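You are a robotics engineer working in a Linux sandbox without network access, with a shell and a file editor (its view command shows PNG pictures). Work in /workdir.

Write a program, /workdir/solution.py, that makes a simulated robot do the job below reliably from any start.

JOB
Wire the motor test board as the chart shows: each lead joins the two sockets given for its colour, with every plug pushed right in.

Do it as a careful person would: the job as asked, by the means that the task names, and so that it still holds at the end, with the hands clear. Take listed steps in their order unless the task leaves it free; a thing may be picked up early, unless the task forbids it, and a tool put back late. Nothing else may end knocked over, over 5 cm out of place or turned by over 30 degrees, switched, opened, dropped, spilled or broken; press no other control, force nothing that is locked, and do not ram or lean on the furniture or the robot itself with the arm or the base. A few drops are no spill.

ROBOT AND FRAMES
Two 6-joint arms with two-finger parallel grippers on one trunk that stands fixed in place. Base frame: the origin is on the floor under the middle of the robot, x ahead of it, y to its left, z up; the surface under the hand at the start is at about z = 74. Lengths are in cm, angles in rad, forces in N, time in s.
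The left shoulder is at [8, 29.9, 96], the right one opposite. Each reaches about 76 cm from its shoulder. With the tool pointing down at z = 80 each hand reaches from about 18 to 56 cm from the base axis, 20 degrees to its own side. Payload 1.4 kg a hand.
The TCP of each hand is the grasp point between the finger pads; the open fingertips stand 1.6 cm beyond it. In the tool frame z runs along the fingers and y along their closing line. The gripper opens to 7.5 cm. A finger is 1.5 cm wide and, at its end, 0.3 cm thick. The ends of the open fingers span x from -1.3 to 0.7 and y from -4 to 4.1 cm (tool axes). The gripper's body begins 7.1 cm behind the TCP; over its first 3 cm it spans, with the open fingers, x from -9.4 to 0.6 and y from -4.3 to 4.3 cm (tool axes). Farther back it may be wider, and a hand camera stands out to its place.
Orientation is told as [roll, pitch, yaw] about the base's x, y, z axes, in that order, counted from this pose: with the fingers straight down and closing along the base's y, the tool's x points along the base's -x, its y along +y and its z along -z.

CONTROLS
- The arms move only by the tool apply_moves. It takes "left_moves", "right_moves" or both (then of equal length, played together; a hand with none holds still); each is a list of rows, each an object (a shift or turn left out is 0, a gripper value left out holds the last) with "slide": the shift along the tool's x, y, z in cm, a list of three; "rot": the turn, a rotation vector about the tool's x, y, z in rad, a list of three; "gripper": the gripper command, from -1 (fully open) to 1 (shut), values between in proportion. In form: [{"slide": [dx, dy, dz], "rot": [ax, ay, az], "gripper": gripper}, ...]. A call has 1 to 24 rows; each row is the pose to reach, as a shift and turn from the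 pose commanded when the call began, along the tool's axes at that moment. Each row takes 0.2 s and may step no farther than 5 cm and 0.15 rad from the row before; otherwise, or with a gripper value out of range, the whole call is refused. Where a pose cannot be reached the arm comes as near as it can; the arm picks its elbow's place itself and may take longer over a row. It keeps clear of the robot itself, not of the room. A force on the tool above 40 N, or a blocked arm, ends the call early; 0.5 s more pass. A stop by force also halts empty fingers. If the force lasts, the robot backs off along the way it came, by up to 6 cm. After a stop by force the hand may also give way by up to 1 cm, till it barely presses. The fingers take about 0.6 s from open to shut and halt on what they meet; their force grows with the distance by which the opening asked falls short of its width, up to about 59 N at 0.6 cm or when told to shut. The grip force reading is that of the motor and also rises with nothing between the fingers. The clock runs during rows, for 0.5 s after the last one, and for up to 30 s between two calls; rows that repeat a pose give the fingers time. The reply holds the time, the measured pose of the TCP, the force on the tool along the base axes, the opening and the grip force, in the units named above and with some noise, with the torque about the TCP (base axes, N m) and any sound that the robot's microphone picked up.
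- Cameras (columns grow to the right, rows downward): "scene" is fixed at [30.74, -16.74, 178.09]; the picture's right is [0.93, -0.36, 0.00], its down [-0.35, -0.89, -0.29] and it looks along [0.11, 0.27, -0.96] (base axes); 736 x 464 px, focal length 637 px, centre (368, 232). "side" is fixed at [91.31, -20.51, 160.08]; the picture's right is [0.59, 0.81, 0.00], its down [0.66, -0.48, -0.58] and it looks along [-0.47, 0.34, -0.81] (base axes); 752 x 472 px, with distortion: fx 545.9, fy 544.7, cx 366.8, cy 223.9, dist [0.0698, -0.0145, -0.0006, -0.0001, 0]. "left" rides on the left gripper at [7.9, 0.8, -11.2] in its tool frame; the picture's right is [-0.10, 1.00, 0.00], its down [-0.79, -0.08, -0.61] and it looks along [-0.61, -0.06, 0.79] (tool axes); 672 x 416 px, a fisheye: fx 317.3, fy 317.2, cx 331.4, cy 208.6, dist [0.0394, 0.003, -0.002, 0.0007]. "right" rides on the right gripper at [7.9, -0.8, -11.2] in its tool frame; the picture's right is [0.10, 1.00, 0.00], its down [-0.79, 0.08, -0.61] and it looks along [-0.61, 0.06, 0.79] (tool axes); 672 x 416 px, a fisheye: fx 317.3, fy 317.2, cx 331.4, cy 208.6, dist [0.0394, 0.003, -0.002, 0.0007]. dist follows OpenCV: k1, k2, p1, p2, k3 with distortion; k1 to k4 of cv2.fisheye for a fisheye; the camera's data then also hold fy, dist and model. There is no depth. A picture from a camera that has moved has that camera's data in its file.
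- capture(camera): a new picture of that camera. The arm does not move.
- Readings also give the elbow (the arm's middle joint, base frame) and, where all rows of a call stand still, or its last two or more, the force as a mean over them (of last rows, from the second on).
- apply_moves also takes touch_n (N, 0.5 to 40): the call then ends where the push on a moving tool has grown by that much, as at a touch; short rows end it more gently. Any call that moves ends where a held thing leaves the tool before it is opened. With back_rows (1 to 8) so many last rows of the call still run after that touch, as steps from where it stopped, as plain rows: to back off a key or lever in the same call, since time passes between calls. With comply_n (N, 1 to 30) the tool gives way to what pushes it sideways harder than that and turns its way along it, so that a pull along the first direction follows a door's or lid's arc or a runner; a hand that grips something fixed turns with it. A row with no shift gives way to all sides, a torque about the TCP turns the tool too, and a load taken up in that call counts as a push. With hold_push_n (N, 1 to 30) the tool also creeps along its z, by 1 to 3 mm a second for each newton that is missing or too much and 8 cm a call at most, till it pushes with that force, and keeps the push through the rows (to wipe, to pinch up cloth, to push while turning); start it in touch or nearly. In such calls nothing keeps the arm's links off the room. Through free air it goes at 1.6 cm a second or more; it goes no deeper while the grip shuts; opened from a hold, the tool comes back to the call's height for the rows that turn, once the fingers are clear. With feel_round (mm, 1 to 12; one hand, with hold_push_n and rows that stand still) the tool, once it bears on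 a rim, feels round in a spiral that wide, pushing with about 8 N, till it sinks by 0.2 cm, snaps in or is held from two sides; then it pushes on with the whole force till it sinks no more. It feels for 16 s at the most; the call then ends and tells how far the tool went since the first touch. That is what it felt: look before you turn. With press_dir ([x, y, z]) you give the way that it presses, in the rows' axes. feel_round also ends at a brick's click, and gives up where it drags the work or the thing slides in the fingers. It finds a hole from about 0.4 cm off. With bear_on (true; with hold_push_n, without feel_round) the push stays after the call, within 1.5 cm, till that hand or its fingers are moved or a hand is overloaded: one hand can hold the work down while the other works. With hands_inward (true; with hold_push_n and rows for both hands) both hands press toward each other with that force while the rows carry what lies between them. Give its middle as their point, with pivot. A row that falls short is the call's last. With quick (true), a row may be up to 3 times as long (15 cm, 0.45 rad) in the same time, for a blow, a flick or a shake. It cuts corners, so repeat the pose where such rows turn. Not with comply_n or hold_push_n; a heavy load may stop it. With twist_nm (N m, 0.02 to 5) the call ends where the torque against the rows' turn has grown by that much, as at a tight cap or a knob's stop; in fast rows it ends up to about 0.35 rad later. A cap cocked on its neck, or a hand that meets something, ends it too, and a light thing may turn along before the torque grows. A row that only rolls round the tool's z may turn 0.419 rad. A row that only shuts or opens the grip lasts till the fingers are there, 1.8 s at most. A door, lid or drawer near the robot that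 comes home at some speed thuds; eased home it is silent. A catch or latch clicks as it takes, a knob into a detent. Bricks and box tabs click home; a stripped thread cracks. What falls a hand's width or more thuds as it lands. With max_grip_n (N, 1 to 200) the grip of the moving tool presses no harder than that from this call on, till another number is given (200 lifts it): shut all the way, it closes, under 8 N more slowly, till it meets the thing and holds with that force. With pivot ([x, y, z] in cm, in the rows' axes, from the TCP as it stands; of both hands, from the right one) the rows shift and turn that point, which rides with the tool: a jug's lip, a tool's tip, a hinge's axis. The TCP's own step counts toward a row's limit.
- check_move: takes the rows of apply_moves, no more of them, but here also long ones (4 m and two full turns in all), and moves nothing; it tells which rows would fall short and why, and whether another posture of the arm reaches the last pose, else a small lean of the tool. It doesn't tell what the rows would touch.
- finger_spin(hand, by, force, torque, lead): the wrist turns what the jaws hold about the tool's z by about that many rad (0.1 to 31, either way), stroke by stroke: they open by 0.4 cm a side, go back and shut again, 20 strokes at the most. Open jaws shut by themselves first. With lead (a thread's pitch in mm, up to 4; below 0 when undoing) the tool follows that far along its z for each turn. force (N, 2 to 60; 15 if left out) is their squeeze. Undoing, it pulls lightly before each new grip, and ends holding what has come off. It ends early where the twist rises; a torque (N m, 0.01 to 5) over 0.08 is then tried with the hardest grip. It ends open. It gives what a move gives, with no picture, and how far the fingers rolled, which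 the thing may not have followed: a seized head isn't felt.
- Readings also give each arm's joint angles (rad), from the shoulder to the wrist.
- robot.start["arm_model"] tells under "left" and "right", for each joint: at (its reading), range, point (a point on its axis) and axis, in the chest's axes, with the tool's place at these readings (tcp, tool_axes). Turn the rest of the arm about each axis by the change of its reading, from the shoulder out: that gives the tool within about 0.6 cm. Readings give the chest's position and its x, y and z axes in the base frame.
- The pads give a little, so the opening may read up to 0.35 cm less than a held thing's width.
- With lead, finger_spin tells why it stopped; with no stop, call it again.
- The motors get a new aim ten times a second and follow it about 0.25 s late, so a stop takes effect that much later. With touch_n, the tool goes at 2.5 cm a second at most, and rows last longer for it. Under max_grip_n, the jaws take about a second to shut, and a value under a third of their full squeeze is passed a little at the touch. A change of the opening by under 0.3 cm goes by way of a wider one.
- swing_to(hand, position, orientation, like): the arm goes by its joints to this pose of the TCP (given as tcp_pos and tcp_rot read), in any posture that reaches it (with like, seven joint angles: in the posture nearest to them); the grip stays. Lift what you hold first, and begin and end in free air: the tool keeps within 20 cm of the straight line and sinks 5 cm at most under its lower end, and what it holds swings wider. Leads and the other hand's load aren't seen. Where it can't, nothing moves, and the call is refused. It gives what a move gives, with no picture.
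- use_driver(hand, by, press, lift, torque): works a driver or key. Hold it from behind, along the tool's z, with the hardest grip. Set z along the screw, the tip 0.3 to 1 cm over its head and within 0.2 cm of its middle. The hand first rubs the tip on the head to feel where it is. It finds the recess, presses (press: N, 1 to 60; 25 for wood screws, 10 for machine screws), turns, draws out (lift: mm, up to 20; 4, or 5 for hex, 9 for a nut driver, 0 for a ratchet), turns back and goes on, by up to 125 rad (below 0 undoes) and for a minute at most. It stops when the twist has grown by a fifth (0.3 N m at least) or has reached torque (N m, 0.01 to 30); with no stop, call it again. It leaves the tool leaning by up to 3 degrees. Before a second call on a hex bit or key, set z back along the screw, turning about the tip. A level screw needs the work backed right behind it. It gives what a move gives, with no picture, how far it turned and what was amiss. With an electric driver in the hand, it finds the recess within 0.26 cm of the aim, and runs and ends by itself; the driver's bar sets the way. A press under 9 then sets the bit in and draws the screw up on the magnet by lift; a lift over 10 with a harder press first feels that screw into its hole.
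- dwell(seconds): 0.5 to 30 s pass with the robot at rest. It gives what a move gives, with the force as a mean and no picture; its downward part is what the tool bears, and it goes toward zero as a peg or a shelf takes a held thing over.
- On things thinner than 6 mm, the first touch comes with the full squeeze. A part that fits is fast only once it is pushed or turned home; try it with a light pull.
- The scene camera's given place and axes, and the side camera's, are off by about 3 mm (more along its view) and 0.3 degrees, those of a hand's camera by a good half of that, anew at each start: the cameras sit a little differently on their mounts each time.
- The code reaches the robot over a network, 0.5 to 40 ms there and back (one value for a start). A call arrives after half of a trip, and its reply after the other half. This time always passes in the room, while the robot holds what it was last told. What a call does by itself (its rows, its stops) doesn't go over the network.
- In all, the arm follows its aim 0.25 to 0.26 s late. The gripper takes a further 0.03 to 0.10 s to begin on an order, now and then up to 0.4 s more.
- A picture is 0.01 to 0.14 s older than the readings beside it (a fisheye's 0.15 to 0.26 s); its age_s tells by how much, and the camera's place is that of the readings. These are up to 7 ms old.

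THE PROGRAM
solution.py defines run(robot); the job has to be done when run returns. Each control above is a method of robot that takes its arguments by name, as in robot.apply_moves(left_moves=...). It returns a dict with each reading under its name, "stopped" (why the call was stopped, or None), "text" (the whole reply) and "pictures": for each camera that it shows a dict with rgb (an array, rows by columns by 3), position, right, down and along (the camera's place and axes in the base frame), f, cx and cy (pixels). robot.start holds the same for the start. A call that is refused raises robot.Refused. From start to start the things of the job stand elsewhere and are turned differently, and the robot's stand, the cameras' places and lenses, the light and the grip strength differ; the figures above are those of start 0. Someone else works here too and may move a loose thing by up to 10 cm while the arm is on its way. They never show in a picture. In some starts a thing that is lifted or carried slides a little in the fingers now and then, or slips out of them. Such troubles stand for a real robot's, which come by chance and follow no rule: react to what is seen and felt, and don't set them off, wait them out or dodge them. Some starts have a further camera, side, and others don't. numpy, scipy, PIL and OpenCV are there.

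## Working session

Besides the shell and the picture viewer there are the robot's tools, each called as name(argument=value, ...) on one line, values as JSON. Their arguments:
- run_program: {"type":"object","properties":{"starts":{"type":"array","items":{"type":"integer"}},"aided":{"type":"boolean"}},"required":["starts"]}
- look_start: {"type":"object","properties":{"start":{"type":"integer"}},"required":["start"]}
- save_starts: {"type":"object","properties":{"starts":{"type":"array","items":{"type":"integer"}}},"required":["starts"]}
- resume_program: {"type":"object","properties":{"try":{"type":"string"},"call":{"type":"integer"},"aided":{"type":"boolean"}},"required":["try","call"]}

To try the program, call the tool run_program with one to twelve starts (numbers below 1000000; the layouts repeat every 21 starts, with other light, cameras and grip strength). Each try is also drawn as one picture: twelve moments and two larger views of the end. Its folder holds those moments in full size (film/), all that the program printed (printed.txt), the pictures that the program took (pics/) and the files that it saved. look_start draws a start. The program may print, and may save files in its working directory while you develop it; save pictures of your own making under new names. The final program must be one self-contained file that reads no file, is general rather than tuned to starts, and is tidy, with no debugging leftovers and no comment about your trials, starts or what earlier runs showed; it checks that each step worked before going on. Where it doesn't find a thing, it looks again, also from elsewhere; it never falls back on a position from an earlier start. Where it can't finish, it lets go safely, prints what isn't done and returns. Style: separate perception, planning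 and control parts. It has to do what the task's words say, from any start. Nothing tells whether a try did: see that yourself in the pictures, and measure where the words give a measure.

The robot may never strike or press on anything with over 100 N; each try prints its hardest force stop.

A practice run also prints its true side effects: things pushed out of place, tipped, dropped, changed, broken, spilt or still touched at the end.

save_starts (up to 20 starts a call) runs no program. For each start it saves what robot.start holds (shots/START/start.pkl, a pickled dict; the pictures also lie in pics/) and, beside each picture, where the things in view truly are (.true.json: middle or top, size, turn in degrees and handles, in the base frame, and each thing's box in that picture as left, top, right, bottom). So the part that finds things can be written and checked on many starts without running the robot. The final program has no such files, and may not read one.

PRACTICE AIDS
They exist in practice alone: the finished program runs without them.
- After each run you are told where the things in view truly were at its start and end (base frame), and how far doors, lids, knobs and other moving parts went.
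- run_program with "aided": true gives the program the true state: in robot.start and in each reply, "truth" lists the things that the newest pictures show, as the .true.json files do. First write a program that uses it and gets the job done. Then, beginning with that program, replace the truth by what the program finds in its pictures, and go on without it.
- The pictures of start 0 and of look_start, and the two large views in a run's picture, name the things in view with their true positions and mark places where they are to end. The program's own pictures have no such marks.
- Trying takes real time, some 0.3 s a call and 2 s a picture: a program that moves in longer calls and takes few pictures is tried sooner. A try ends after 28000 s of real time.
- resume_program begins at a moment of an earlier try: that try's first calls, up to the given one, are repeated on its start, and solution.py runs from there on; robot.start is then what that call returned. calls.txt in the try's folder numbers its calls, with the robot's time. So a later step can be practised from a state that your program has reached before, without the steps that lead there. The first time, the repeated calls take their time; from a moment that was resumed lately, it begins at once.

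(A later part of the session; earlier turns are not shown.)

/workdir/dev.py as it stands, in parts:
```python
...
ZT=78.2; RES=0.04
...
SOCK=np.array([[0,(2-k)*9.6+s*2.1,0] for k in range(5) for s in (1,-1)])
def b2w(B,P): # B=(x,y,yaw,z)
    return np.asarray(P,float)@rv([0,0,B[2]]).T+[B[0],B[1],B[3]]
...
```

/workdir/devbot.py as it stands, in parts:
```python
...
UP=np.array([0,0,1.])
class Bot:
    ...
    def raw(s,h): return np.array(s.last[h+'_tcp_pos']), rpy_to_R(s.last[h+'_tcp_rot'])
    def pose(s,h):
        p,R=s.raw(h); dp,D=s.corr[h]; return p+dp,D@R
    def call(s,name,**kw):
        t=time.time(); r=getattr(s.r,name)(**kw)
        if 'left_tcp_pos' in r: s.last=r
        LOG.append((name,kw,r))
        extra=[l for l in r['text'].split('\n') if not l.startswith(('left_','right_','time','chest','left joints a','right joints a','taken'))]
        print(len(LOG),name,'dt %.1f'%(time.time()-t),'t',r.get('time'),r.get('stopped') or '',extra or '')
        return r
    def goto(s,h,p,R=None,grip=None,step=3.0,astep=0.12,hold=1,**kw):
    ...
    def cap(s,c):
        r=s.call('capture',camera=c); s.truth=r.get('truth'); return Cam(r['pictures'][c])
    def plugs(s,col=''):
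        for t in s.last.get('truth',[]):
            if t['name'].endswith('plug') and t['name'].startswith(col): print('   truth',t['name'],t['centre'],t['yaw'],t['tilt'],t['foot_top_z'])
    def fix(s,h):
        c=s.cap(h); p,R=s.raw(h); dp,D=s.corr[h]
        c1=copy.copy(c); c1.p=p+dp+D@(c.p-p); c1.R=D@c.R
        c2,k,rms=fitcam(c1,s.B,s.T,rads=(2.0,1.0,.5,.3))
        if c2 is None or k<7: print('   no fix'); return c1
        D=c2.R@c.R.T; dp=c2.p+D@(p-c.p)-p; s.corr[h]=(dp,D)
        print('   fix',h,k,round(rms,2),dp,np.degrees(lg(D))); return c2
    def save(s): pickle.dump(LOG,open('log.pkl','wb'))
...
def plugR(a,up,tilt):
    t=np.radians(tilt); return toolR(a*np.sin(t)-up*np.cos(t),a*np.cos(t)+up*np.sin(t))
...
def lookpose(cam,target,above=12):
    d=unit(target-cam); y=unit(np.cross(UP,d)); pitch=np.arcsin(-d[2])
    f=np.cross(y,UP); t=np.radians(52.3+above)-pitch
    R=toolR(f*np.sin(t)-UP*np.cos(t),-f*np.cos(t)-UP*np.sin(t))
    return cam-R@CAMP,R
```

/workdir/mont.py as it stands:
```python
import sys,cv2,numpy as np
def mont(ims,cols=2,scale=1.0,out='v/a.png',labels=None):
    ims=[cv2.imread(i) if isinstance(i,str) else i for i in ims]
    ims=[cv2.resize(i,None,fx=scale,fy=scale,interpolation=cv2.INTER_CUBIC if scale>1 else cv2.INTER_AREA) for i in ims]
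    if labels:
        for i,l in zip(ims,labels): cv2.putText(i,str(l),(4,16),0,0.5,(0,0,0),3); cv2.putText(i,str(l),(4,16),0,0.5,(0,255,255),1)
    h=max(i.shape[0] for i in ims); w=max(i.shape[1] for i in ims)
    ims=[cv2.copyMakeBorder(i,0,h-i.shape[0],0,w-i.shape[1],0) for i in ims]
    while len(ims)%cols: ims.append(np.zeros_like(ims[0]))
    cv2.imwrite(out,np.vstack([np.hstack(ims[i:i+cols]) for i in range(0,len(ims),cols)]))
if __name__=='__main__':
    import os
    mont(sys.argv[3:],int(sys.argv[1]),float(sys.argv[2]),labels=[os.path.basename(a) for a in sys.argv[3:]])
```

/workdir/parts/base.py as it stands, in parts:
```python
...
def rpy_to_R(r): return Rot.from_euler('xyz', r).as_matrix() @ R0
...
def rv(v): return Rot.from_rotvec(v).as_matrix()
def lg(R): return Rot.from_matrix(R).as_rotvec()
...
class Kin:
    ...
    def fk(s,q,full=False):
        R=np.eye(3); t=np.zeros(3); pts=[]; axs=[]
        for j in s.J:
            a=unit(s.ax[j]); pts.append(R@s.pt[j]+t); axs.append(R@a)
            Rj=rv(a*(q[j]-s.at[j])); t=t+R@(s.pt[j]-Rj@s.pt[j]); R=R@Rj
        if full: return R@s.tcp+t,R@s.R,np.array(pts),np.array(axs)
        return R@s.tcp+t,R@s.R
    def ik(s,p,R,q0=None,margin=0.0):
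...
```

```bash
cd /workdir; grep -v "apply_moves" runs/008_start0/printed.txt | head -52 | tr -s ' '
```

```text
1 capture dt 1.4 t None 
 fix left 30 0.18 [-0.105 0.249 0.622] [ 1.781 -1.61 -1.091]
 at [52.785 10.969 82.422] err [-0.115 -0.431 0.022] [-0.024 0.045 0.419] F [-0.4, 0.1, 0.9] open 1.11 q [0.501, 0.618, 0.0, 2.046, -0.476, 1.997, 0.321]
 truth green plug [53.7, 10.7, 81.4] -180.0 1 [78.6, 84.1]
 truth green plug [45.6, -11.6, 74.6] 10.0 90 [74.0, 75.2]
 [52.89 10.72 81.3 ] [52.92, 10.73, 81.4] [53.7, 10.7, 80.9] 1 F [-0.18 0.15 0.94] dq [ 0. 0.003 0. -0.004 0.001 0. ] tau [-0.106 -0.384 -0.189 -0.079 0.12 -0.003]
 [52.89 10.72 80.8 ] [53.1, 10.65, 81.1] [54.0, 10.6, 80.7] 0 F [-1.7 0.42 3.2 ] dq [0.002 0.002 0.001 0.008 0.003 0.003] tau [ 0.1 -1.248 -0.383 -0.199 0.131 -0.017]
 [52.89 10.72 80.3 ] [53.38, 10.57, 81.0] [54.3, 10.5, 80.7] 1 F [-2.25 0.12 4.59] dq [0.002 0.007 0.002 0.017 0.001 0.005] tau [ 0.33 -1.883 -0.719 -0.39 0.136 -0.009]
 [52.89 10.72 79.8 ] [53.73, 10.46, 80.9] [54.6, 10.4, 80.7] 2 F [-4.41 1.61 7.2 ] dq [ 0.002 0.006 0.007 0.034 -0.002 0.009] tau [ 0.113 -2.797 -0.655 -0.45 0.332 -0.114]
 [52.89 10.72 79.3 ] [53.95, 10.39, 80.82] [54.9, 10.4, 80.7] 3 F [-3.82 0.92 8.55] dq [ 0. 0.012 0.005 0.049 -0.007 0.009] tau [ 0.361 -3.602 -1.402 -0.845 0.23 -0.057]
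 [52.89 10.72 78.8 ] [54.19, 10.36, 80.75] [55.1, 10.3, 80.7] 4 F [-5.34 1.34 10.11] dq [ 0.002 0.014 0.003 0.064 -0.011 0.01 ] tau [ 0.412 -4.151 -1.361 -0.914 0.356 -0.088]
 [52.89 10.72 78.3 ] [54.45, 10.28, 80.66] [55.4, 10.2, 80.7] 6 F [-6.27 1.8 12.28] dq [ 0. 0.015 0.002 0.087 -0.016 0.012] tau [ 0.428 -5.122 -1.735 -1.225 0.431 -0.132]
 [52.89 11.12 78.3 ] [54.54, 10.37, 80.7] [55.5, 10.3, 80.7] 6 F [-3.75 -1.1 8.85] dq [ 0. 0.012 0.005 0.088 -0.007 0.007] tau [ 1.297 -4.035 -1.956 -1.231 -0.059 0.051]
 [52.89 11.52 78.3 ] [54.57, 10.49, 80.68] [55.5, 10.3, 80.7] 6 F [-3.97 -1.18 9.72] dq [-0.002 0.01 0.01 0.092 0.001 0.003] tau [ 1.357 -4.394 -2.133 -1.324 -0.071 0.072]
 [52.89 11.12 78.3 ] [54.56, 10.35, 80.7] [55.6, 10.3, 80.7] 6 F [-4.05 1.04 8.9 ] dq [ 0.002 0.012 0.005 0.09 -0.002 0.007] tau [ 0.297 -3.895 -1.552 -1.082 0.298 -0.033]
 [52.89 10.72 78.3 ] [54.56, 10.23, 80.69] [55.6, 10.2, 80.7] 6 F [-3.4 1.18 9.27] dq [ 0.002 0.013 0.007 0.086 -0.013 0.012] tau [ 0.11 -4.101 -1.793 -1.144 0.357 -0.05 ]
 [52.89 10.32 78.3 ] [54.57, 10.05, 80.67] [55.6, 10.2, 80.7] 5 F [-5.43 2.46 11.01] dq [ 0.002 0.013 0.007 0.08 -0.023 0.016] tau [-0.107 -4.594 -1.503 -1.066 0.582 -0.106]
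 [52.89 9.92 78.3 ] [54.56, 9.85, 80.7] [55.7, 10.2, 80.7] 5 F [-5.8 2.96 11.28] dq [ 0.004 0.015 0.005 0.081 -0.034 0.021] tau [-0.25 -4.652 -1.399 -1.017 0.69 -0.178]
 [52.89 10.32 78.3 ] [54.62, 10.14, 80.72] [55.6, 10.2, 80.7] 6 F [-0.72 0.26 7.55] dq [ 0.004 0.012 0.002 0.097 -0.03 0.016] tau [-0.024 -3.674 -2.214 -1.249 0.342 -0.064]
 [52.89 10.72 78.3 ] [54.63, 10.24, 80.69] [55.7, 10.2, 80.7] 6 F [ 0.63 -0.39 6.65] dq [ 0.002 0.009 0.005 0.098 -0.018 0.012] tau [-0.005 -3.544 -2.539 -1.41 0.233 0.069]
 [52.89 10.72 78.8 ] [54.39, 10.24, 80.83] [55.4, 10.3, 80.7] 5 F [ 1.41 -0.35 3.74] dq [ 0.002 0.007 0.003 0.087 -0.009 0.009] tau [-0.109 -2.161 -1.806 -0.962 0.115 0.028]
 [52.89 10.72 79.3 ] [54.02, 10.28, 80.92] [55.0, 10.4, 80.7] 4 F [ 2.48 -1.09 1.71] dq [ 0.002 0.01 0. 0.066 -0.004 0.005] tau [ 0.005 -1.329 -1.596 -0.793 0.006 0.06 ]
 [52.89 10.72 79.8 ] [53.84, 10.37, 80.98] [54.8, 10.4, 80.7] 3 F [ 1.72 -0.53 0.95] dq [ 0.002 0.001 0. 0.064 -0.002 0.005] tau [-0.104 -0.827 -1.032 -0.534 0.048 0.028]
 [52.89 10.72 80.3 ] [53.6, 10.53, 81.05] [54.5, 10.5, 80.7] 2 F [ 0.52 -0.09 0.12] dq [ 0.004 -0. 0.001 0.041 0.001 0.005] tau [-0.078 -0.218 -0.303 -0.185 0.03 0.041]
 [52.89 10.72 80.8 ] [53.28, 10.69, 81.13] [54.2, 10.6, 80.7] 1 F [ 1.1 -0.44 -0.52] dq [ 0.005 -0.001 -0.002 0.029 0.007 0.005] tau [-0.034 0.017 -0.313 -0.166 -0.005 0.035]
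 [52.89 10.72 81.3 ] [52.96, 10.77, 81.3] [53.8, 10.8, 80.8] 1 F [-0.38 -0.05 -1.03] dq [ 0.004 -0.001 0. 0.001 0.007 0.005] tau [ 0.076 0.5 0.405 0.178 -0.024 0.011]
 [52.89 10.72 81.8 ] [52.96, 10.75, 81.76] [53.8, 10.8, 81.3] 1 F [ 1.41 -0.74 -1.41] dq [ 0.002 -0.002 0.002 -0.001 0.007 0.005] tau [ 0.025 0.465 -0.093 -0.026 -0.075 0.058]
 [52.89 10.82 81.8 ] [52.94, 10.79, 81.74] [53.8, 10.8, 81.2] 1 F [ 1.12 -0.66 -1.34] dq [ 0.002 -0.003 0.003 -0.002 0.006 0.004] tau [ 0.085 0.441 -0.044 -0.019 -0.087 0.025]
 [52.89 10.92 81.8 ] [52.9, 10.84, 81.8] [53.8, 10.8, 81.3] 1 F [ 1.47 -1.12 -1.14] dq [ 0.001 -0. 0.003 -0.004 0.005 0.003] tau [ 0.224 0.289 -0.278 -0.122 -0.126 0.034]
 [52.89 11.02 81.8 ] [52.93, 10.95, 81.73] [53.7, 10.9, 81.3] 1 F [-0.67 0.64 0.2 ] dq [ 0.001 -0.002 0.005 -0.006 0.007 0.003] tau [-0.182 0.035 0.258 0.121 0.085 -0.015]
 [52.89 11.12 81.8 ] [52.96, 11.09, 81.74] [53.8, 11.0, 81.3] 1 F [ 0.19 -0.23 -0.33] dq [ 0.002 -0.003 0.007 -0.008 0.007 0.004] tau [ 0.032 0.147 0.037 0.035 -0.016 0.031]
 [52.89 11.22 81.8 ] [52.94, 11.25, 81.67] [53.8, 11.2, 81.2] 1 F [ 0.78 -0.57 -1.31] dq [ 0.003 -0.002 0.004 -0.006 0.008 0.003] tau [ 0.101 0.521 0.116 0.081 -0.109 0.051]
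 [52.89 11.32 81.8 ] [52.94, 11.26, 81.67] [53.8, 11.2, 81.2] 1 F [ 0.58 -0.72 -0.78] dq [ 0.001 -0.003 0.006 -0.008 0.006 0.002] tau [ 0.269 0.227 -0.075 -0.042 -0.17 0.044]
 [52.89 11.22 81.8 ] [52.94, 11.26, 81.68] [53.8, 11.2, 81.2] 1 F [ 1.04 -0.72 -0.67] dq [ 0.003 -0.002 0.004 -0.006 0.008 0.003] tau [ 0.153 0.14 -0.233 -0.105 -0.1 0.018]
 [52.89 11.12 81.8 ] [52.92, 11.2, 81.69] [53.8, 11.2, 81.2] 1 F [ 0.92 -0.58 -0.75] dq [ 0.003 -0.001 0.001 -0.004 0.01 0.005] tau [ 0.099 0.216 -0.132 -0.05 -0.086 0.025]
 [52.89 11.02 81.8 ] [52.84, 11.06, 81.7] [53.8, 11.2, 81.2] 1 F [-0.2 0.19 -0.98] dq [ 0.003 0. -0.001 -0.002 0.01 0.006] tau [-0.051 0.502 0.41 0.198 -0.005 -0.01 ]
 [52.89 10.92 81.8 ] [52.94, 10.92, 81.78] [53.9, 11.1, 81.3] 1 F [-1.29 1.09 0.75] dq [ 0.003 -0. 0.002 -0. 0.012 0.008] tau [-0.195 -0.121 0.349 0.16 0.066 -0.051]
 [52.89 10.82 81.8 ] [52.99, 10.83, 81.87] [53.9, 11.0, 81.4] 1 F [-1. 0.69 0.24] dq [ 0.003 0.001 0.003 -0.002 0.013 0.009] tau [-0.112 0.091 0.388 0.199 0.08 -0.075]
 [52.89 10.72 81.8 ] [52.95, 10.73, 81.85] [53.9, 10.9, 81.4] 1 F [-0.35 0.24 0.09] dq [ 0.004 0.002 0. -0.001 0.012 0.009] tau [-0.015 0.03 0.134 0.069 0.006 -0.035]
 [52.89 10.62 81.8 ] [52.99, 10.6, 81.86] [53.9, 10.8, 81.4] 1 F [-1.27 1.02 0.45] dq [0.004 0.001 0.002 0. 0.014 0.011] tau [-0.243 0.008 0.422 0.194 0.139 -0.04 ]
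 [52.89 10.52 81.8 ] [53.04, 10.49, 81.96] [53.9, 10.6, 81.5] 1 F [-0.92 1.04 0.22] dq [ 0.003 0.002 0.004 -0.004 0.012 0.01 ] tau [-0.309 0.089 0.404 0.195 0.129 -0.037]
 [52.89 10.42 81.8 ] [53.06, 10.44, 81.88] [54.0, 10.6, 81.4] 1 F [-0.94 0.61 0.86] dq [ 0.005 0.001 0.005 -0.003 0.014 0.011] tau [-0.073 -0.265 0.107 0.041 0.074 -0.051]
 [52.89 10.32 81.8 ] [53.12, 10.31, 81.9] [54.0, 10.5, 81.4] 1 F [-0.36 0.39 -0.51] dq [ 0.006 -0. 0.006 -0.005 0.014 0.011] tau [-0.103 0.301 0.331 0.15 0.017 -0.006]
 [52.89 10.22 81.8 ] [53.04, 10.21, 81.92] [54.0, 10.4, 81.4] 1 F [-0.53 0.44 0.13] dq [ 0.004 0.001 0.004 -0.003 0.014 0.01 ] tau [-0.092 0.058 0.223 0.117 0.025 -0.008]
 [52.89 10.12 81.8 ] [52.99, 10.13, 81.91] [53.9, 10.3, 81.4] 1 F [-0.97 1.25 0.13] dq [ 0.004 0.002 0.001 -0.001 0.014 0.011] tau [-0.394 0.157 0.489 0.238 0.183 -0.081]
 [52.99 10.12 81.8 ] [53.16, 10.07, 81.92] [54.1, 10.2, 81.5] 1 F [-1.24 0.92 0.41] dq [ 0.003 0. 0.004 -0. 0.013 0.01 ] tau [-0.166 -0.014 0.376 0.159 0.114 -0.06 ]
 [53.09 10.12 81.8 ] [53.31, 10.11, 82.0] [54.2, 10.1, 81.5] 1 F [-1.75 1.14 0.59] dq [ 0.006 0.002 0.007 -0.003 0.012 0.009] tau [-0.202 -0.007 0.53 0.242 0.148 -0.045]
 [53.19 10.12 81.8 ] [53.37, 10.2, 82.03] [54.2, 10.1, 81.5] 1 F [-0.07 -0.25 -0.27] dq [ 0.007 0.004 0.002 -0.003 0.011 0.008] tau [ 0.102 0.15 0.096 0.061 -0.035 0.026]
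 [53.29 10.12 81.8 ] [53.42, 10.19, 81.99] [54.2, 10.1, 81.5] 1 F [-0.75 -0.08 0.65] dq [ 0.005 0.004 0.001 -0.005 0.01 0.008] tau [ 0.176 -0.251 -0.018 -0.023 -0.031 0.043]
 [53.39 10.12 81.8 ] [53.52, 10.14, 81.95] [54.3, 10.1, 81.5] 1 F [-1.72 0.64 0.85] dq [ 0.004 0.003 0.003 -0.003 0.009 0.007] tau [ 0.037 -0.171 0.348 0.156 0.083 -0.046]
 [53.49 10.12 81.8 ] [53.64, 10.07, 81.94] [54.5, 10.0, 81.5] 1 F [-2.18 0.71 0.81] dq [ 0.003 0.002 0.005 -0.003 0.008 0.006] tau [ 0.086 -0.073 0.532 0.254 0.046 -0.001]
 [53.39 10.12 81.8 ] [53.52, 10.15, 81.84] [54.4, 10.1, 81.4] 1 F [ 0.55 -0.45 -0.23] dq [ 0.004 -0. 0.004 -0.003 0.009 0.007] tau [ 0.135 0.028 -0.157 -0.066 -0.082 -0.004]
```

```bash
cd /workdir; sed -i 's/^ZT=78.2/ZT=78.0/' dev.py; cat > solution.py <<'E'
import sys; sys.path.insert(0,'/workdir')
from devbot import *
def run(robot):
    b=Bot(robot,np.array([54.5,11.5,0,ZT]))
    tr=lambda:[t for t in b.last['truth'] if t['name']=='green plug'][0]
    try:
        b.fix('left')
        f=np.array([1.,0,0]); Ri=plugR(-UP,-f,30); tip=np.array([2.654,0,2.803])
        s=b2w(b.B,SOCK[5])
        b.goto('right',*lookpose(s+[0,-22,12],s,8)); b.fix('right')
        b.goto('left',s+0.7*UP-Ri@tip,Ri); b.plugs('green')
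        for i in range(4):
            e=s+[0,0,3.0]-tr()['centre']; b.goto('left',b.pose('left')[0]+e,Ri); print(tr()['centre'],tr()['tilt'])
        b.cap('right'); b.cap('left')
        p0,R0_=b.raw('left')
        for i in range(14):
            p,R=b.raw('left'); d=p0-p; d[2]=-0.4; w=lg(R.T@R0_)
            r=b.call('apply_moves',left_moves=[dict(slide=list(map(float,R.T@d)),rot=list(map(float,w)))]*3)
            p,R=b.raw('left')
            print('   ',p-p0,np.degrees(lg(R@R0_.T)),tr()['centre'],tr()['tilt'],'F',r['left_mean force'])
            if r['left_mean force'][2]>25: break
        b.cap('right'); b.cap('left')
    finally: b.save()
E
```

```text
(no output)
```

resume_program(try="006_start0", call=15, aided=true)

```text
start 0: the program ran to its end; ended at 42 s after 23 calls; force stops 0; side effects: rig green lead a is still touched; rig green lead is still touched; picture: runs/009_start0/film.png
truly, at the start (base frame, cm): blue test lead middle [30.0, 13.4, 74.3]; blue plug middle [31.4, 32.3, 74.6], turned -92.0 degrees; blue plug middle [28.5, -5.6, 74.6], turned -152.0 degrees; red test lead middle [33.9, 7.3, 74.3]; red plug middle [33.6, 26.2, 74.6], turned -66.0 degrees; red plug middle [32.8, -11.7, 74.6], turned -111.0 degrees; black test lead middle [37.7, 16.9, 74.3]; black plug middle [35.5, 35.8, 74.6], turned -68.0 degrees; black plug middle [39.0, -2.0, 74.6], turned -84.0 degrees; yellow test lead middle [40.7, 6.6, 74.3]; yellow plug middle [41.3, 25.6, 74.6], turned -89.0 degrees; yellow plug middle [39.7, -12.4, 74.6], turned -101.0 degrees; green test lead middle [45.6, 3.8, 74.3]; green plug middle [45.5, 22.8, 74.6], turned -62.0 degrees; green plug middle [45.4, -15.2, 74.6], turned -92.0 degrees; brown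 mailer left front ear middle [32.3, -35.9, 74.1], turned to -0.0 degrees (shut 90.0, open 0.0)
truly, at the end (base frame, cm): blue test lead middle [30.0, 13.4, 74.3]; blue plug middle [31.4, 32.3, 74.6], turned -92.0 degrees; blue plug middle [28.5, -5.6, 74.6], turned -152.0 degrees; red test lead middle [33.9, 7.3, 74.3]; red plug middle [33.6, 26.2, 74.6], turned -66.0 degrees; red plug middle [32.8, -11.7, 74.6], turned -111.0 degrees; black test lead middle [37.7, 16.9, 74.3]; black plug middle [35.5, 35.8, 74.6], turned -68.0 degrees; black plug middle [39.0, -2.0, 74.6], turned -84.0 degrees; yellow test lead middle [40.7, 6.6, 74.3]; yellow plug middle [41.3, 25.6, 74.6], turned -89.0 degrees; yellow plug middle [39.7, -12.4, 74.6], turned -101.0 degrees; green test lead middle [54.0, 0.3, 81.8]; green plug middle [54.8, 9.4, 80.5], turned -179.0 degrees; green plug middle [45.7, -11.4, 74.6], turned -9.0 degrees; toggle switch middle [60.5, 11.5, 79.3], turned to -18.0 degrees (shut -18.0, open 18.0)
truly, parts that move: brown mailer left front ear turns from 90 (shut) to 0 (open) degrees: -0 at the start, -0 to -0 on the way, -0 at the end; toggle switch turns from -18 (shut) to 18 (open) degrees: -18 at the start, -18 to -18 on the way, -18 at the end
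[-0.035 -0.381  0.002] [0.031 0.344 0.126] F [-1.8, 1.3, 0.6] open 1.11 q [0.534, 0.649, 0.0, 1.967, -0.417, 2.019, 0.34]
   truth green plug [54.4, 8.9, 81.5] -180.0 1 [78.8, 84.2]
   truth green plug [45.7, -11.4, 74.6] 9.0 90 [74.0, 75.2]
5 apply_moves dt 1.5 t 27.3  
   at [53.495  9.459 81.952] err [ 0.03 -0.06  0.05] [-0.135 -0.012  0.219] F [-0.6, 0.6, 0.3] open 1.11 q [0.524, 0.66, 0.0, 1.979, -0.449, 2.014, 0.335]
[54.4, 9.1, 81.1] 1
6 apply_moves dt 1.5 t 28.2  
   at [53.605  9.749 81.842] err [ 0.01 -0.01 -0.01] [-0.015  0.115  0.02 ] F [-0.4, -0.5, 2.0] open 1.11 q [0.515, 0.661, 0.0, 1.981, -0.454, 2.002, 0.326]
[54.6, 9.4, 81.0] 1
7 apply_moves dt 2.3 t 29.1  
   at [53.525  9.769 81.802] err [ 0.02  0.02 -0.04] [-0.015  0.115  0.02 ] F [1.2, -0.8, -0.5] open 1.11 q [0.517, 0.66, 0.0, 1.984, -0.456, 2.002, 0.326]
[54.5, 9.5, 80.9] 1
8 apply_moves dt 1.6 t 30.0  
   at [53.535  9.699 81.912] err [0.01 0.03 0.01] [ 0.097 -0.279 -0.072] F [2.5, -1.5, -0.8] open 1.11 q [0.518, 0.66, 0.0, 1.988, -0.464, 2.009, 0.323]
[54.5, 9.6, 81.0] 0
9 capture dt 1.3 t None  
10 capture dt 1.0 t None  
11 apply_moves dt 1.8 t 31.1  
    [-0.06  0.   -0.18] [-0.022 -0.116 -0.049] [54.5, 9.6, 80.9] 0 F [0.27, 0.1, 0.7]
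12 apply_moves dt 1.7 t 32.3  
    [ 0.05 -0.01 -0.5 ] [-0.217 -0.302  0.009] [54.6, 9.5, 80.6] 0 F [-2.33, 0.6, 2.64]
13 apply_moves dt 1.8 t 33.4  
    [ 0.11  0.05 -0.59] [ 0.094 -0.51   0.327] [54.6, 9.4, 80.6] 0 F [-6.87, 1.97, 7.39]
14 apply_moves dt 1.9 t 34.5  
    [ 0.14  0.01 -0.73] [ 0.797 -0.473  0.015] [54.6, 9.4, 80.5] 1 F [-13.79, 2.45, 15.18]
15 apply_moves dt 1.6 t 35.6  
    [ 0.15  0.02 -0.81] [ 0.712 -0.534  0.04 ] [54.6, 9.4, 80.5] 1 F [-16.39, 2.63, 18.44]
16 apply_moves dt 2.1 t 36.7  
    [ 0.18  0.05 -0.87] [ 0.456 -0.66   0.401] [54.6, 9.4, 80.5] 1 F [-19.7, 2.76, 21.66]
17 apply_moves dt 1.9 t 37.9  
    [ 0.21  0.06 -0.91] [ 0.017 -1.09   0.303] [54.7, 9.4, 80.5] 0 F [-18.89, 3.09, 22.56]
18 apply_moves dt 1.7 t 39.0  
    [ 0.24  0.04 -0.91] [-0.22  -0.993  0.54 ] [54.7, 9.4, 80.5] 1 F [-19.73, 4.52, 23.38]
19 apply_moves dt 1.8 t 40.1  
    [ 0.3   0.06 -0.98] [-0.589 -1.138  0.186] [54.8, 9.4, 80.5] 3 F [-17.87, 3.64, 23.97]
20 apply_moves dt 1.8 t 41.2  
    [ 0.32 -0.02 -1.01] [-0.295 -0.826  0.213] [54.8, 9.4, 80.5] 4 F [-17.02, 4.33, 24.67]
21 apply_moves dt 2.3 t 42.3  
    [ 0.29 -0.05 -1.06] [ 0.019 -1.09   0.532] [54.8, 9.4, 80.5] 4 F [-16.87, 5.0, 25.74]
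22 capture dt 1.3 t None  
23 capture dt 1.0 t None
```

```bash
cd /workdir; python3 - <<'E'
import glob,cv2
from mont import mont
f=sorted(glob.glob('runs/009*/pics/*.png'))[-4:]
print(f)
mont([cv2.imread(x)[40:260,200:460] for x in f],2,3.0)
E
```

```text
['runs/009_start0/pics/030_right.png', 'runs/009_start0/pics/031_left.png', 'runs/009_start0/pics/046_right.png', 'runs/009_start0/pics/047_left.png']
```

View /workdir/v/a.png

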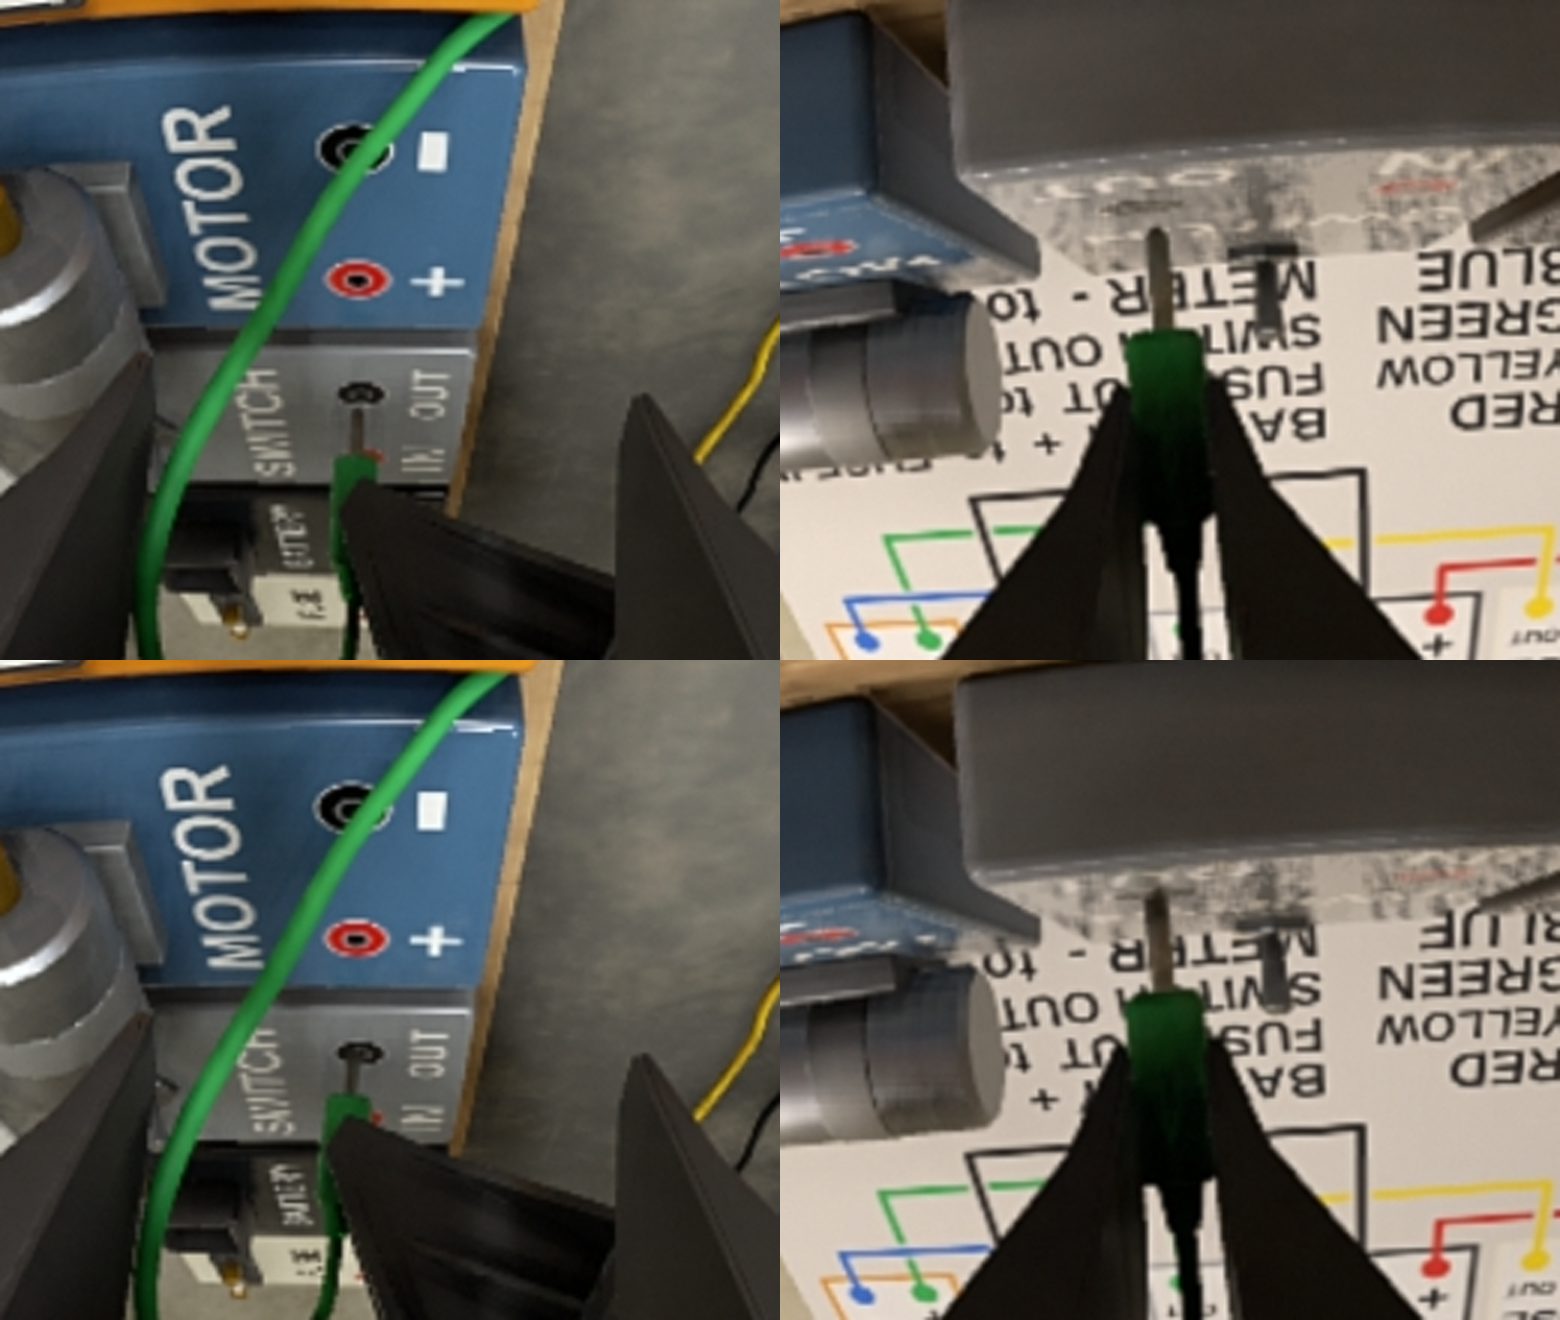

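```bash
cd /workdir; cat > m5.py <<'E'
from dev import *
am=pickle.load(open('shots/0/start.pkl','rb')); k=Kin(am['arm_model']['left'])
L6=pickle.load(open('runs/006_start0/log.pkl','rb'))[:15]
for run in ('008','009'):
    L=L6+pickle.load(open(f'runs/{run}_start0/log.pkl','rb'))
    pc=np.array(am['left_tcp_pos']); Rc=rpy_to_R(am['left_tcp_rot'])
    for i,(n,kw,r) in enumerate(L):
        if 'left_moves' not in kw: continue
        row=kw['left_moves'][-1]; pc=pc+Rc@row.get('slide',[0,0,0]); Rc=Rc@rv(row.get('rot',[0,0,0]))
        q=np.array(r['left_joint angles']); p,R,pts,axs=k.fk(q,True)
        pm=np.array(r['left_tcp_pos']); Rm=rpy_to_R(r['left_tcp_rot'])
        qc,_=k.ik(pc,Rc,q); qm,_=k.ik(pm,Rm,q)
        F=np.array(r.get('left_mean force',r['left_force'])); M=np.array(r['left_wrist_torque'])
        tau=np.cross(axs,(p-pts)/100)@F+axs@M
        if run=='009' or 15<i<42: print(i+1,'fkerr',p-pm,'dp',pc-pm,'dq',(qc-qm)[k.J],'tau',tau)
E
python3 m5.py | tr -s ' '
```

```text
17 fkerr [-0.062 0.024 -0.072] dp [ 0.105 -0.038 0.088] dq [-0.004 -0.002 -0.003 0.002 -0.013 -0.004] tau [ 0.03 -0.36 -0.137 -0.063 0.025 -0.004]
18 fkerr [-0.053 -0.007 -0.038] dp [ 0.074 -0.05 -0.012] dq [-0.003 0.001 -0.001 -0.003 -0.012 -0.004] tau [-0.106 -0.384 -0.189 -0.079 0.12 -0.003]
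19 fkerr [ 0. 0.037 -0.057] dp [-0.107 0.028 -0.212] dq [-0.002 0.001 -0.002 0.01 -0.008 0.002] tau [ 0.1 -1.248 -0.383 -0.199 0.131 -0.017]
20 fkerr [-0.029 0.025 -0.003] dp [-0.388 0.105 -0.612] dq [-0.001 0.004 0. 0.021 -0.01 0.002] tau [ 0.33 -1.883 -0.719 -0.39 0.136 -0.009]
21 fkerr [ 0.012 -0.007 0.015] dp [-0.739 0.213 -1.012] dq [-0.002 0.004 0.004 0.037 -0.015 0.005] tau [ 0.113 -2.797 -0.655 -0.45 0.332 -0.114]
22 fkerr [-0.011 -0.072 0.071] dp [-0.96 0.281 -1.432] dq [-0.003 0.008 0.004 0.05 -0.022 0.005] tau [ 0.361 -3.602 -1.402 -0.845 0.23 -0.057]
23 fkerr [-0.014 0.022 -0.012] dp [-1.201 0.309 -1.862] dq [-0.002 0.012 0.001 0.067 -0.023 0.007] tau [ 0.412 -4.151 -1.361 -0.914 0.356 -0.088]
24 fkerr [-0.028 -0.054 -0.01 ] dp [-1.462 0.387 -2.272] dq [-0.002 0.014 -0.001 0.09 -0.027 0.01 ] tau [ 0.428 -5.122 -1.735 -1.225 0.431 -0.132]
25 fkerr [-0.044 0.064 -0.079] dp [-1.548 0.697 -2.314] dq [-0.005 0.011 0.005 0.09 -0.021 0.003] tau [ 1.297 -4.035 -1.956 -1.231 -0.059 0.051]
26 fkerr [0.044 0.035 0.055] dp [-1.575 0.977 -2.296] dq [-0.006 0.008 0.007 0.095 -0.012 -0.001] tau [ 1.357 -4.394 -2.133 -1.324 -0.071 0.072]
27 fkerr [-0.014 0.086 -0.057] dp [-1.568 0.717 -2.314] dq [-0.003 0.011 0.004 0.092 -0.014 0.003] tau [ 0.297 -3.895 -1.552 -1.082 0.298 -0.033]
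28 fkerr [ 0.008 -0.018 -0.003] dp [-1.572 0.437 -2.302] dq [-0.001 0.012 0.004 0.088 -0.025 0.009] tau [ 0.11 -4.101 -1.793 -1.144 0.357 -0.05 ]
29 fkerr [-0.059 -0.049 -0.056] dp [-1.585 0.217 -2.281] dq [-0.001 0.012 0.006 0.081 -0.037 0.013] tau [-0.107 -4.594 -1.503 -1.066 0.582 -0.106]
30 fkerr [ 0.007 0.02 -0.01 ] dp [-1.578 0.017 -2.309] dq [-0. 0.013 0.003 0.084 -0.046 0.019] tau [-0.25 -4.652 -1.399 -1.017 0.69 -0.178]
31 fkerr [0.004 0.041 0.006] dp [-1.635 0.127 -2.331] dq [-0. 0.01 0. 0.098 -0.041 0.013] tau [-0.024 -3.674 -2.214 -1.249 0.342 -0.064]
32 fkerr [-0.007 0.031 -0.038] dp [-1.642 0.427 -2.302] dq [-0.001 0.008 0.001 0.102 -0.028 0.009] tau [-0.005 -3.544 -2.539 -1.41 0.233 0.069]
33 fkerr [-0.008 -0.011 -0.037] dp [-1.401 0.429 -1.942] dq [-0.001 0.007 0.001 0.087 -0.021 0.006] tau [-0.109 -2.161 -1.806 -0.962 0.115 0.028]
34 fkerr [-0.002 0.041 -0.002] dp [-1.03 0.391 -1.532] dq [-0.003 0.007 -0.002 0.07 -0.018 0.002] tau [ 0.005 -1.329 -1.596 -0.793 0.006 0.06 ]
35 fkerr [ 0.032 -0.005 -0.02 ] dp [-0.849 0.303 -1.092] dq [-0.001 0.001 -0.004 0.065 -0.013 0.001] tau [-0.104 -0.827 -1.032 -0.534 0.048 0.028]
36 fkerr [ 0.007 0.042 -0.02 ] dp [-0.608 0.145 -0.662] dq [-0.001 -0.002 -0.002 0.046 -0.013 0.002] tau [-0.078 -0.218 -0.303 -0.185 0.03 0.041]
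37 fkerr [ 0.034 -0.008 0.008] dp [-0.287 -0.012 -0.242] dq [ 0. -0.003 -0.005 0.032 -0.007 0.002] tau [-0.034 0.017 -0.313 -0.166 -0.005 0.035]
38 fkerr [-0.016 0.054 -0.07 ] dp [ 0.034 -0.09 0.088] dq [-0.001 -0.002 -0.001 0.002 -0.007 0.001] tau [ 0.076 0.5 0.405 0.178 -0.024 0.011]
39 fkerr [-0.015 -0.041 -0.016] dp [ 0.035 -0.068 0.128] dq [-0.001 -0.003 -0.001 0.003 -0.006 0.002] tau [ 0.025 0.465 -0.093 -0.026 -0.075 0.058]
40 fkerr [-0.023 0.031 -0.066] dp [ 0.055 -0.008 0.147] dq [-0.002 -0.004 0. 0. -0.005 0. ] tau [ 0.085 0.441 -0.044 -0.019 -0.087 0.025]
41 fkerr [0.024 0.035 0.002] dp [0.096 0.042 0.087] dq [-0.004 -0.001 -0. -0.002 -0.006 -0.001] tau [ 0.224 0.289 -0.278 -0.122 -0.126 0.034]
42 fkerr [-0.014 -0.019 0.025] dp [0.067 0.032 0.156] dq [-0.003 -0.004 0.003 -0.004 -0.006 -0. ] tau [-0.182 0.035 0.258 0.121 0.085 -0.015]
2 fkerr [-0.041 -0.005 0.001] dp [0.116 0.06 0.141] dq [-0.002 -0.001 -0.004 0.003 0.001 -0.008] tau [-0.165 -0.038 -0.315 -0.298 0.083 -0.038]
4 fkerr [-0.034 0.006 0.032] dp [ 0.131 -0.004 -0.054] dq [-0.001 0.004 -0.006 -0. -0. -0.001] tau [-0.009 -0.331 0.008 0.209 0.121 0.032]
6 fkerr [-0.005 -0.011 -0.005] dp [-0.004 -0.054 -0.322] dq [ 0.001 0.006 0.001 -0.01 -0.001 0.006] tau [-0.055 -0.282 0.234 0.38 0.082 0.058]
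9 fkerr [-0.054 0.049 -0.036] dp [ 0.056 -0.064 -0.202] dq [ 0. 0.011 -0.013 0.005 -0.001 0.006] tau [ 0.178 -0.374 -0.512 -0.252 0.11 -0.082]
11 fkerr [-0.028 0.007 -0.072] dp [-0.122 0.227 0.102] dq [-0.004 -0.01 0.015 -0.006 -0.001 -0.002] tau [-0.209 0.354 0.23 0.013 -0.009 0.022]
13 fkerr [ 0.004 -0.005 -0.003] dp [0.056 0.123 0.074] dq [-0.003 -0.002 0. -0. 0.001 0. ] tau [-0.047 -0.13 0.03 0.029 0.022 -0.017]
15 fkerr [-0.011 -0.051 -0.012] dp [ 0.099 -0.327 0.119] dq [ 0.004 0.003 -0.015 0.014 -0.001 0.007] tau [ 0.237 0.306 0.948 0.472 0.019 -0.015]
19 fkerr [-0.038 0.009 -0.021] dp [ 0.058 -0.068 0.152] dq [-0. -0.002 -0. -0.002 -0.002 0.001] tau [-0.235 0.049 0.609 0.312 0.159 -0.075]
20 fkerr [-0.013 0.007 -0.017] dp [ 0.007 -0.024 0.082] dq [-0.001 -0.002 0.004 -0.007 -0.005 -0.004] tau [-0.191 0.002 0.222 0.121 0.117 -0.036]
21 fkerr [ 0.016 -0.004 0.017] dp [-0.01 -0.017 0.08 ] dq [-0.001 -0.003 0.006 -0.011 -0.004 -0.005] tau [ 0.301 -0.99 -0.645 -0.324 -0.002 0.027]
22 fkerr [ 0.004 -0.091 0.04 ] dp [-0.03 -0.038 0.123] dq [ 0. -0.004 0.008 -0.014 -0.003 -0.006] tau [ 0.154 0.083 -0.298 -0.114 -0.117 0.008]
23 fkerr [-0.008 0.06 -0.05 ] dp [-0.037 -0.065 0.116] dq [ 0. -0.004 0.004 -0.004 -0.004 -0.001] tau [ 0.182 -0.063 -0.8 -0.389 -0.147 0.078]
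26 fkerr [-0.022 -0.017 -0.004] dp [ 0.024 -0.066 -0.104] dq [-0. 0.004 -0. -0.005 -0.005 -0.001] tau [-0.103 -0.319 -0.244 -0.092 0.058 -0.037]
27 fkerr [ 0.025 -0.014 0.03 ] dp [-0.026 -0.057 -0.184] dq [ 0. 0.004 -0.003 0.003 -0.004 -0.001] tau [ 0.213 -0.917 -0.003 -0.008 0.046 -0.009]
28 fkerr [ 0.002 -0.016 -0.009] dp [-0.138 -0.106 -0.494] dq [-0.001 0.009 -0.003 0.006 -0.013 0. ] tau [ 0.479 -2.498 0.154 0.043 0.274 -0.091]
29 fkerr [-0.009 -0.036 0.017] dp [-0.284 -0.115 -0.752] dq [-0.004 0.011 0.002 0.005 -0.024 0.013] tau [ 1.647 -5.254 -0.025 -0.05 0.377 -0.132]
30 fkerr [-0.036 -0.036 0.014] dp [-0.443 -0.14 -1.069] dq [-0.006 0.014 0.005 0.005 -0.036 0.024] tau [ 2.095 -6.429 -0.174 -0.136 0.461 -0.217]
31 fkerr [-0.048 -0.035 -0.011] dp [-0.635 -0.199 -1.403] dq [-0.008 0.017 0.009 0.007 -0.051 0.03 ] tau [ 2.647 -7.527 -0.13 -0.15 0.537 -0.213]
32 fkerr [-0.003 -0.009 0.025] dp [-0.863 -0.269 -1.753] dq [-0.008 0.02 0.004 0.027 -0.061 0.034] tau [ 2.324 -8.036 -0.591 -0.429 0.629 -0.232]
33 fkerr [ 0.009 0.045 -0.048] dp [-1.129 -0.318 -2.137] dq [-0.008 0.024 0.002 0.04 -0.072 0.032] tau [ 1.803 -8.257 -0.376 -0.363 0.86 -0.292]
34 fkerr [ 0.027 -0.012 0.025] dp [-1.461 -0.381 -2.446] dq [-0.004 0.026 -0.003 0.066 -0.072 0.032] tau [ 1.808 -8.901 -1.331 -0.851 0.822 -0.242]
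35 fkerr [-0.021 0.009 -0.026] dp [-1.821 -0.357 -2.783] dq [-0.002 0.027 0. 0.076 -0.076 0.032] tau [ 1.364 -9.33 -1.72 -1.01 0.944 -0.276]
36 fkerr [-0.049 -0.01 -0.069] dp [-2.154 -0.299 -3.095] dq [-0.005 0.026 0.004 0.09 -0.092 0.032] tau [ 1.033 -9.767 -1.93 -1.112 1.105 -0.313]
```

```bash
cd /workdir; cat >> devbot.py <<'E'
KJ=np.array([300,350,300,11,11,10.])
def track(L,h,am):
    pc=np.array(am[h+'_tcp_pos']); Rc=rpy_to_R(am[h+'_tcp_rot'])
    for n,kw,r in L:
        if h+'_moves' in kw:
            row=kw[h+'_moves'][-1]; pc=pc+Rc@row.get('slide',[0,0,0]); Rc=Rc@rv(row.get('rot',[0,0,0]))
    return pc,Rc
def forcecmd(k,q,p,R,tip,F):
    "commanded pose that makes the tip push with F when the tool stands at p,R"
    qd,_=k.ik(p,R,q); pp,RR,pts,axs=k.fk(qd,True)
    tau=np.cross(axs,(pp+RR@tip-pts)/100)@F
    qc=qd.copy(); qc[k.J]+=tau/KJ
    return k.fk(qc)
def cmdmove(b,h,cur,new,n=2,hold=2,**kw):
    d=cur[1].T@(new[0]-cur[0]); w=lg(cur[1].T@new[1]); n=max(n,int(np.linalg.norm(w)/.1)+1,int(np.linalg.norm(d)/3)+1)
    rows=[dict(slide=list(map(float,d*(i+1)/n)),rot=list(map(float,w*(i+1)/n))) for i in range(n)]
    return b.call('apply_moves',**{h+'_moves':rows+[rows[-1]]*hold},**kw)
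E
cat > solution.py <<'E'
import sys; sys.path.insert(0,'/workdir')
from devbot import *
def run(robot):
    b=Bot(robot,np.array([54.5,11.5,0,ZT]))
    tr=lambda:[t for t in b.last['truth'] if t['name']=='green plug'][0]
    try:
        tip=np.array([2.654,0,2.803]); k=b.kin['left']
        p0,R0_=b.raw('left'); cur=(p0,R0_)
        for Fz in [1,2,3,4,5,6,7,8,9,10,11,12,13,14,15,16,17,18,20,22]:
            p,R=b.raw('left'); t=p+R@tip
            new=forcecmd(k,b.last['left_joint angles'],t-R0_@tip-0.1*UP,R0_,tip,np.array([0,0,-Fz]))
            r=cmdmove(b,'left',cur,new); cur=new
            p,R=b.raw('left')
            print('   ',Fz,p+R@tip-p0-R0_@tip,np.degrees(lg(R@R0_.T)),tr()['centre'],tr()['tilt'],'F',r['left_mean force'])
        b.cap('right'); b.cap('left')
    finally: b.save()
E
grep -n "" runs/009_start0/calls.txt | sed -n 20,27p
```

```text
20:20 27.3 s apply_moves
21:21 28.2 s apply_moves
22:22 29.1 s apply_moves
23:23 30.0 s apply_moves
24:24 30.0 s capture
25:25 30.0 s capture
26:26 31.1 s apply_moves
27:27 32.3 s apply_moves
```

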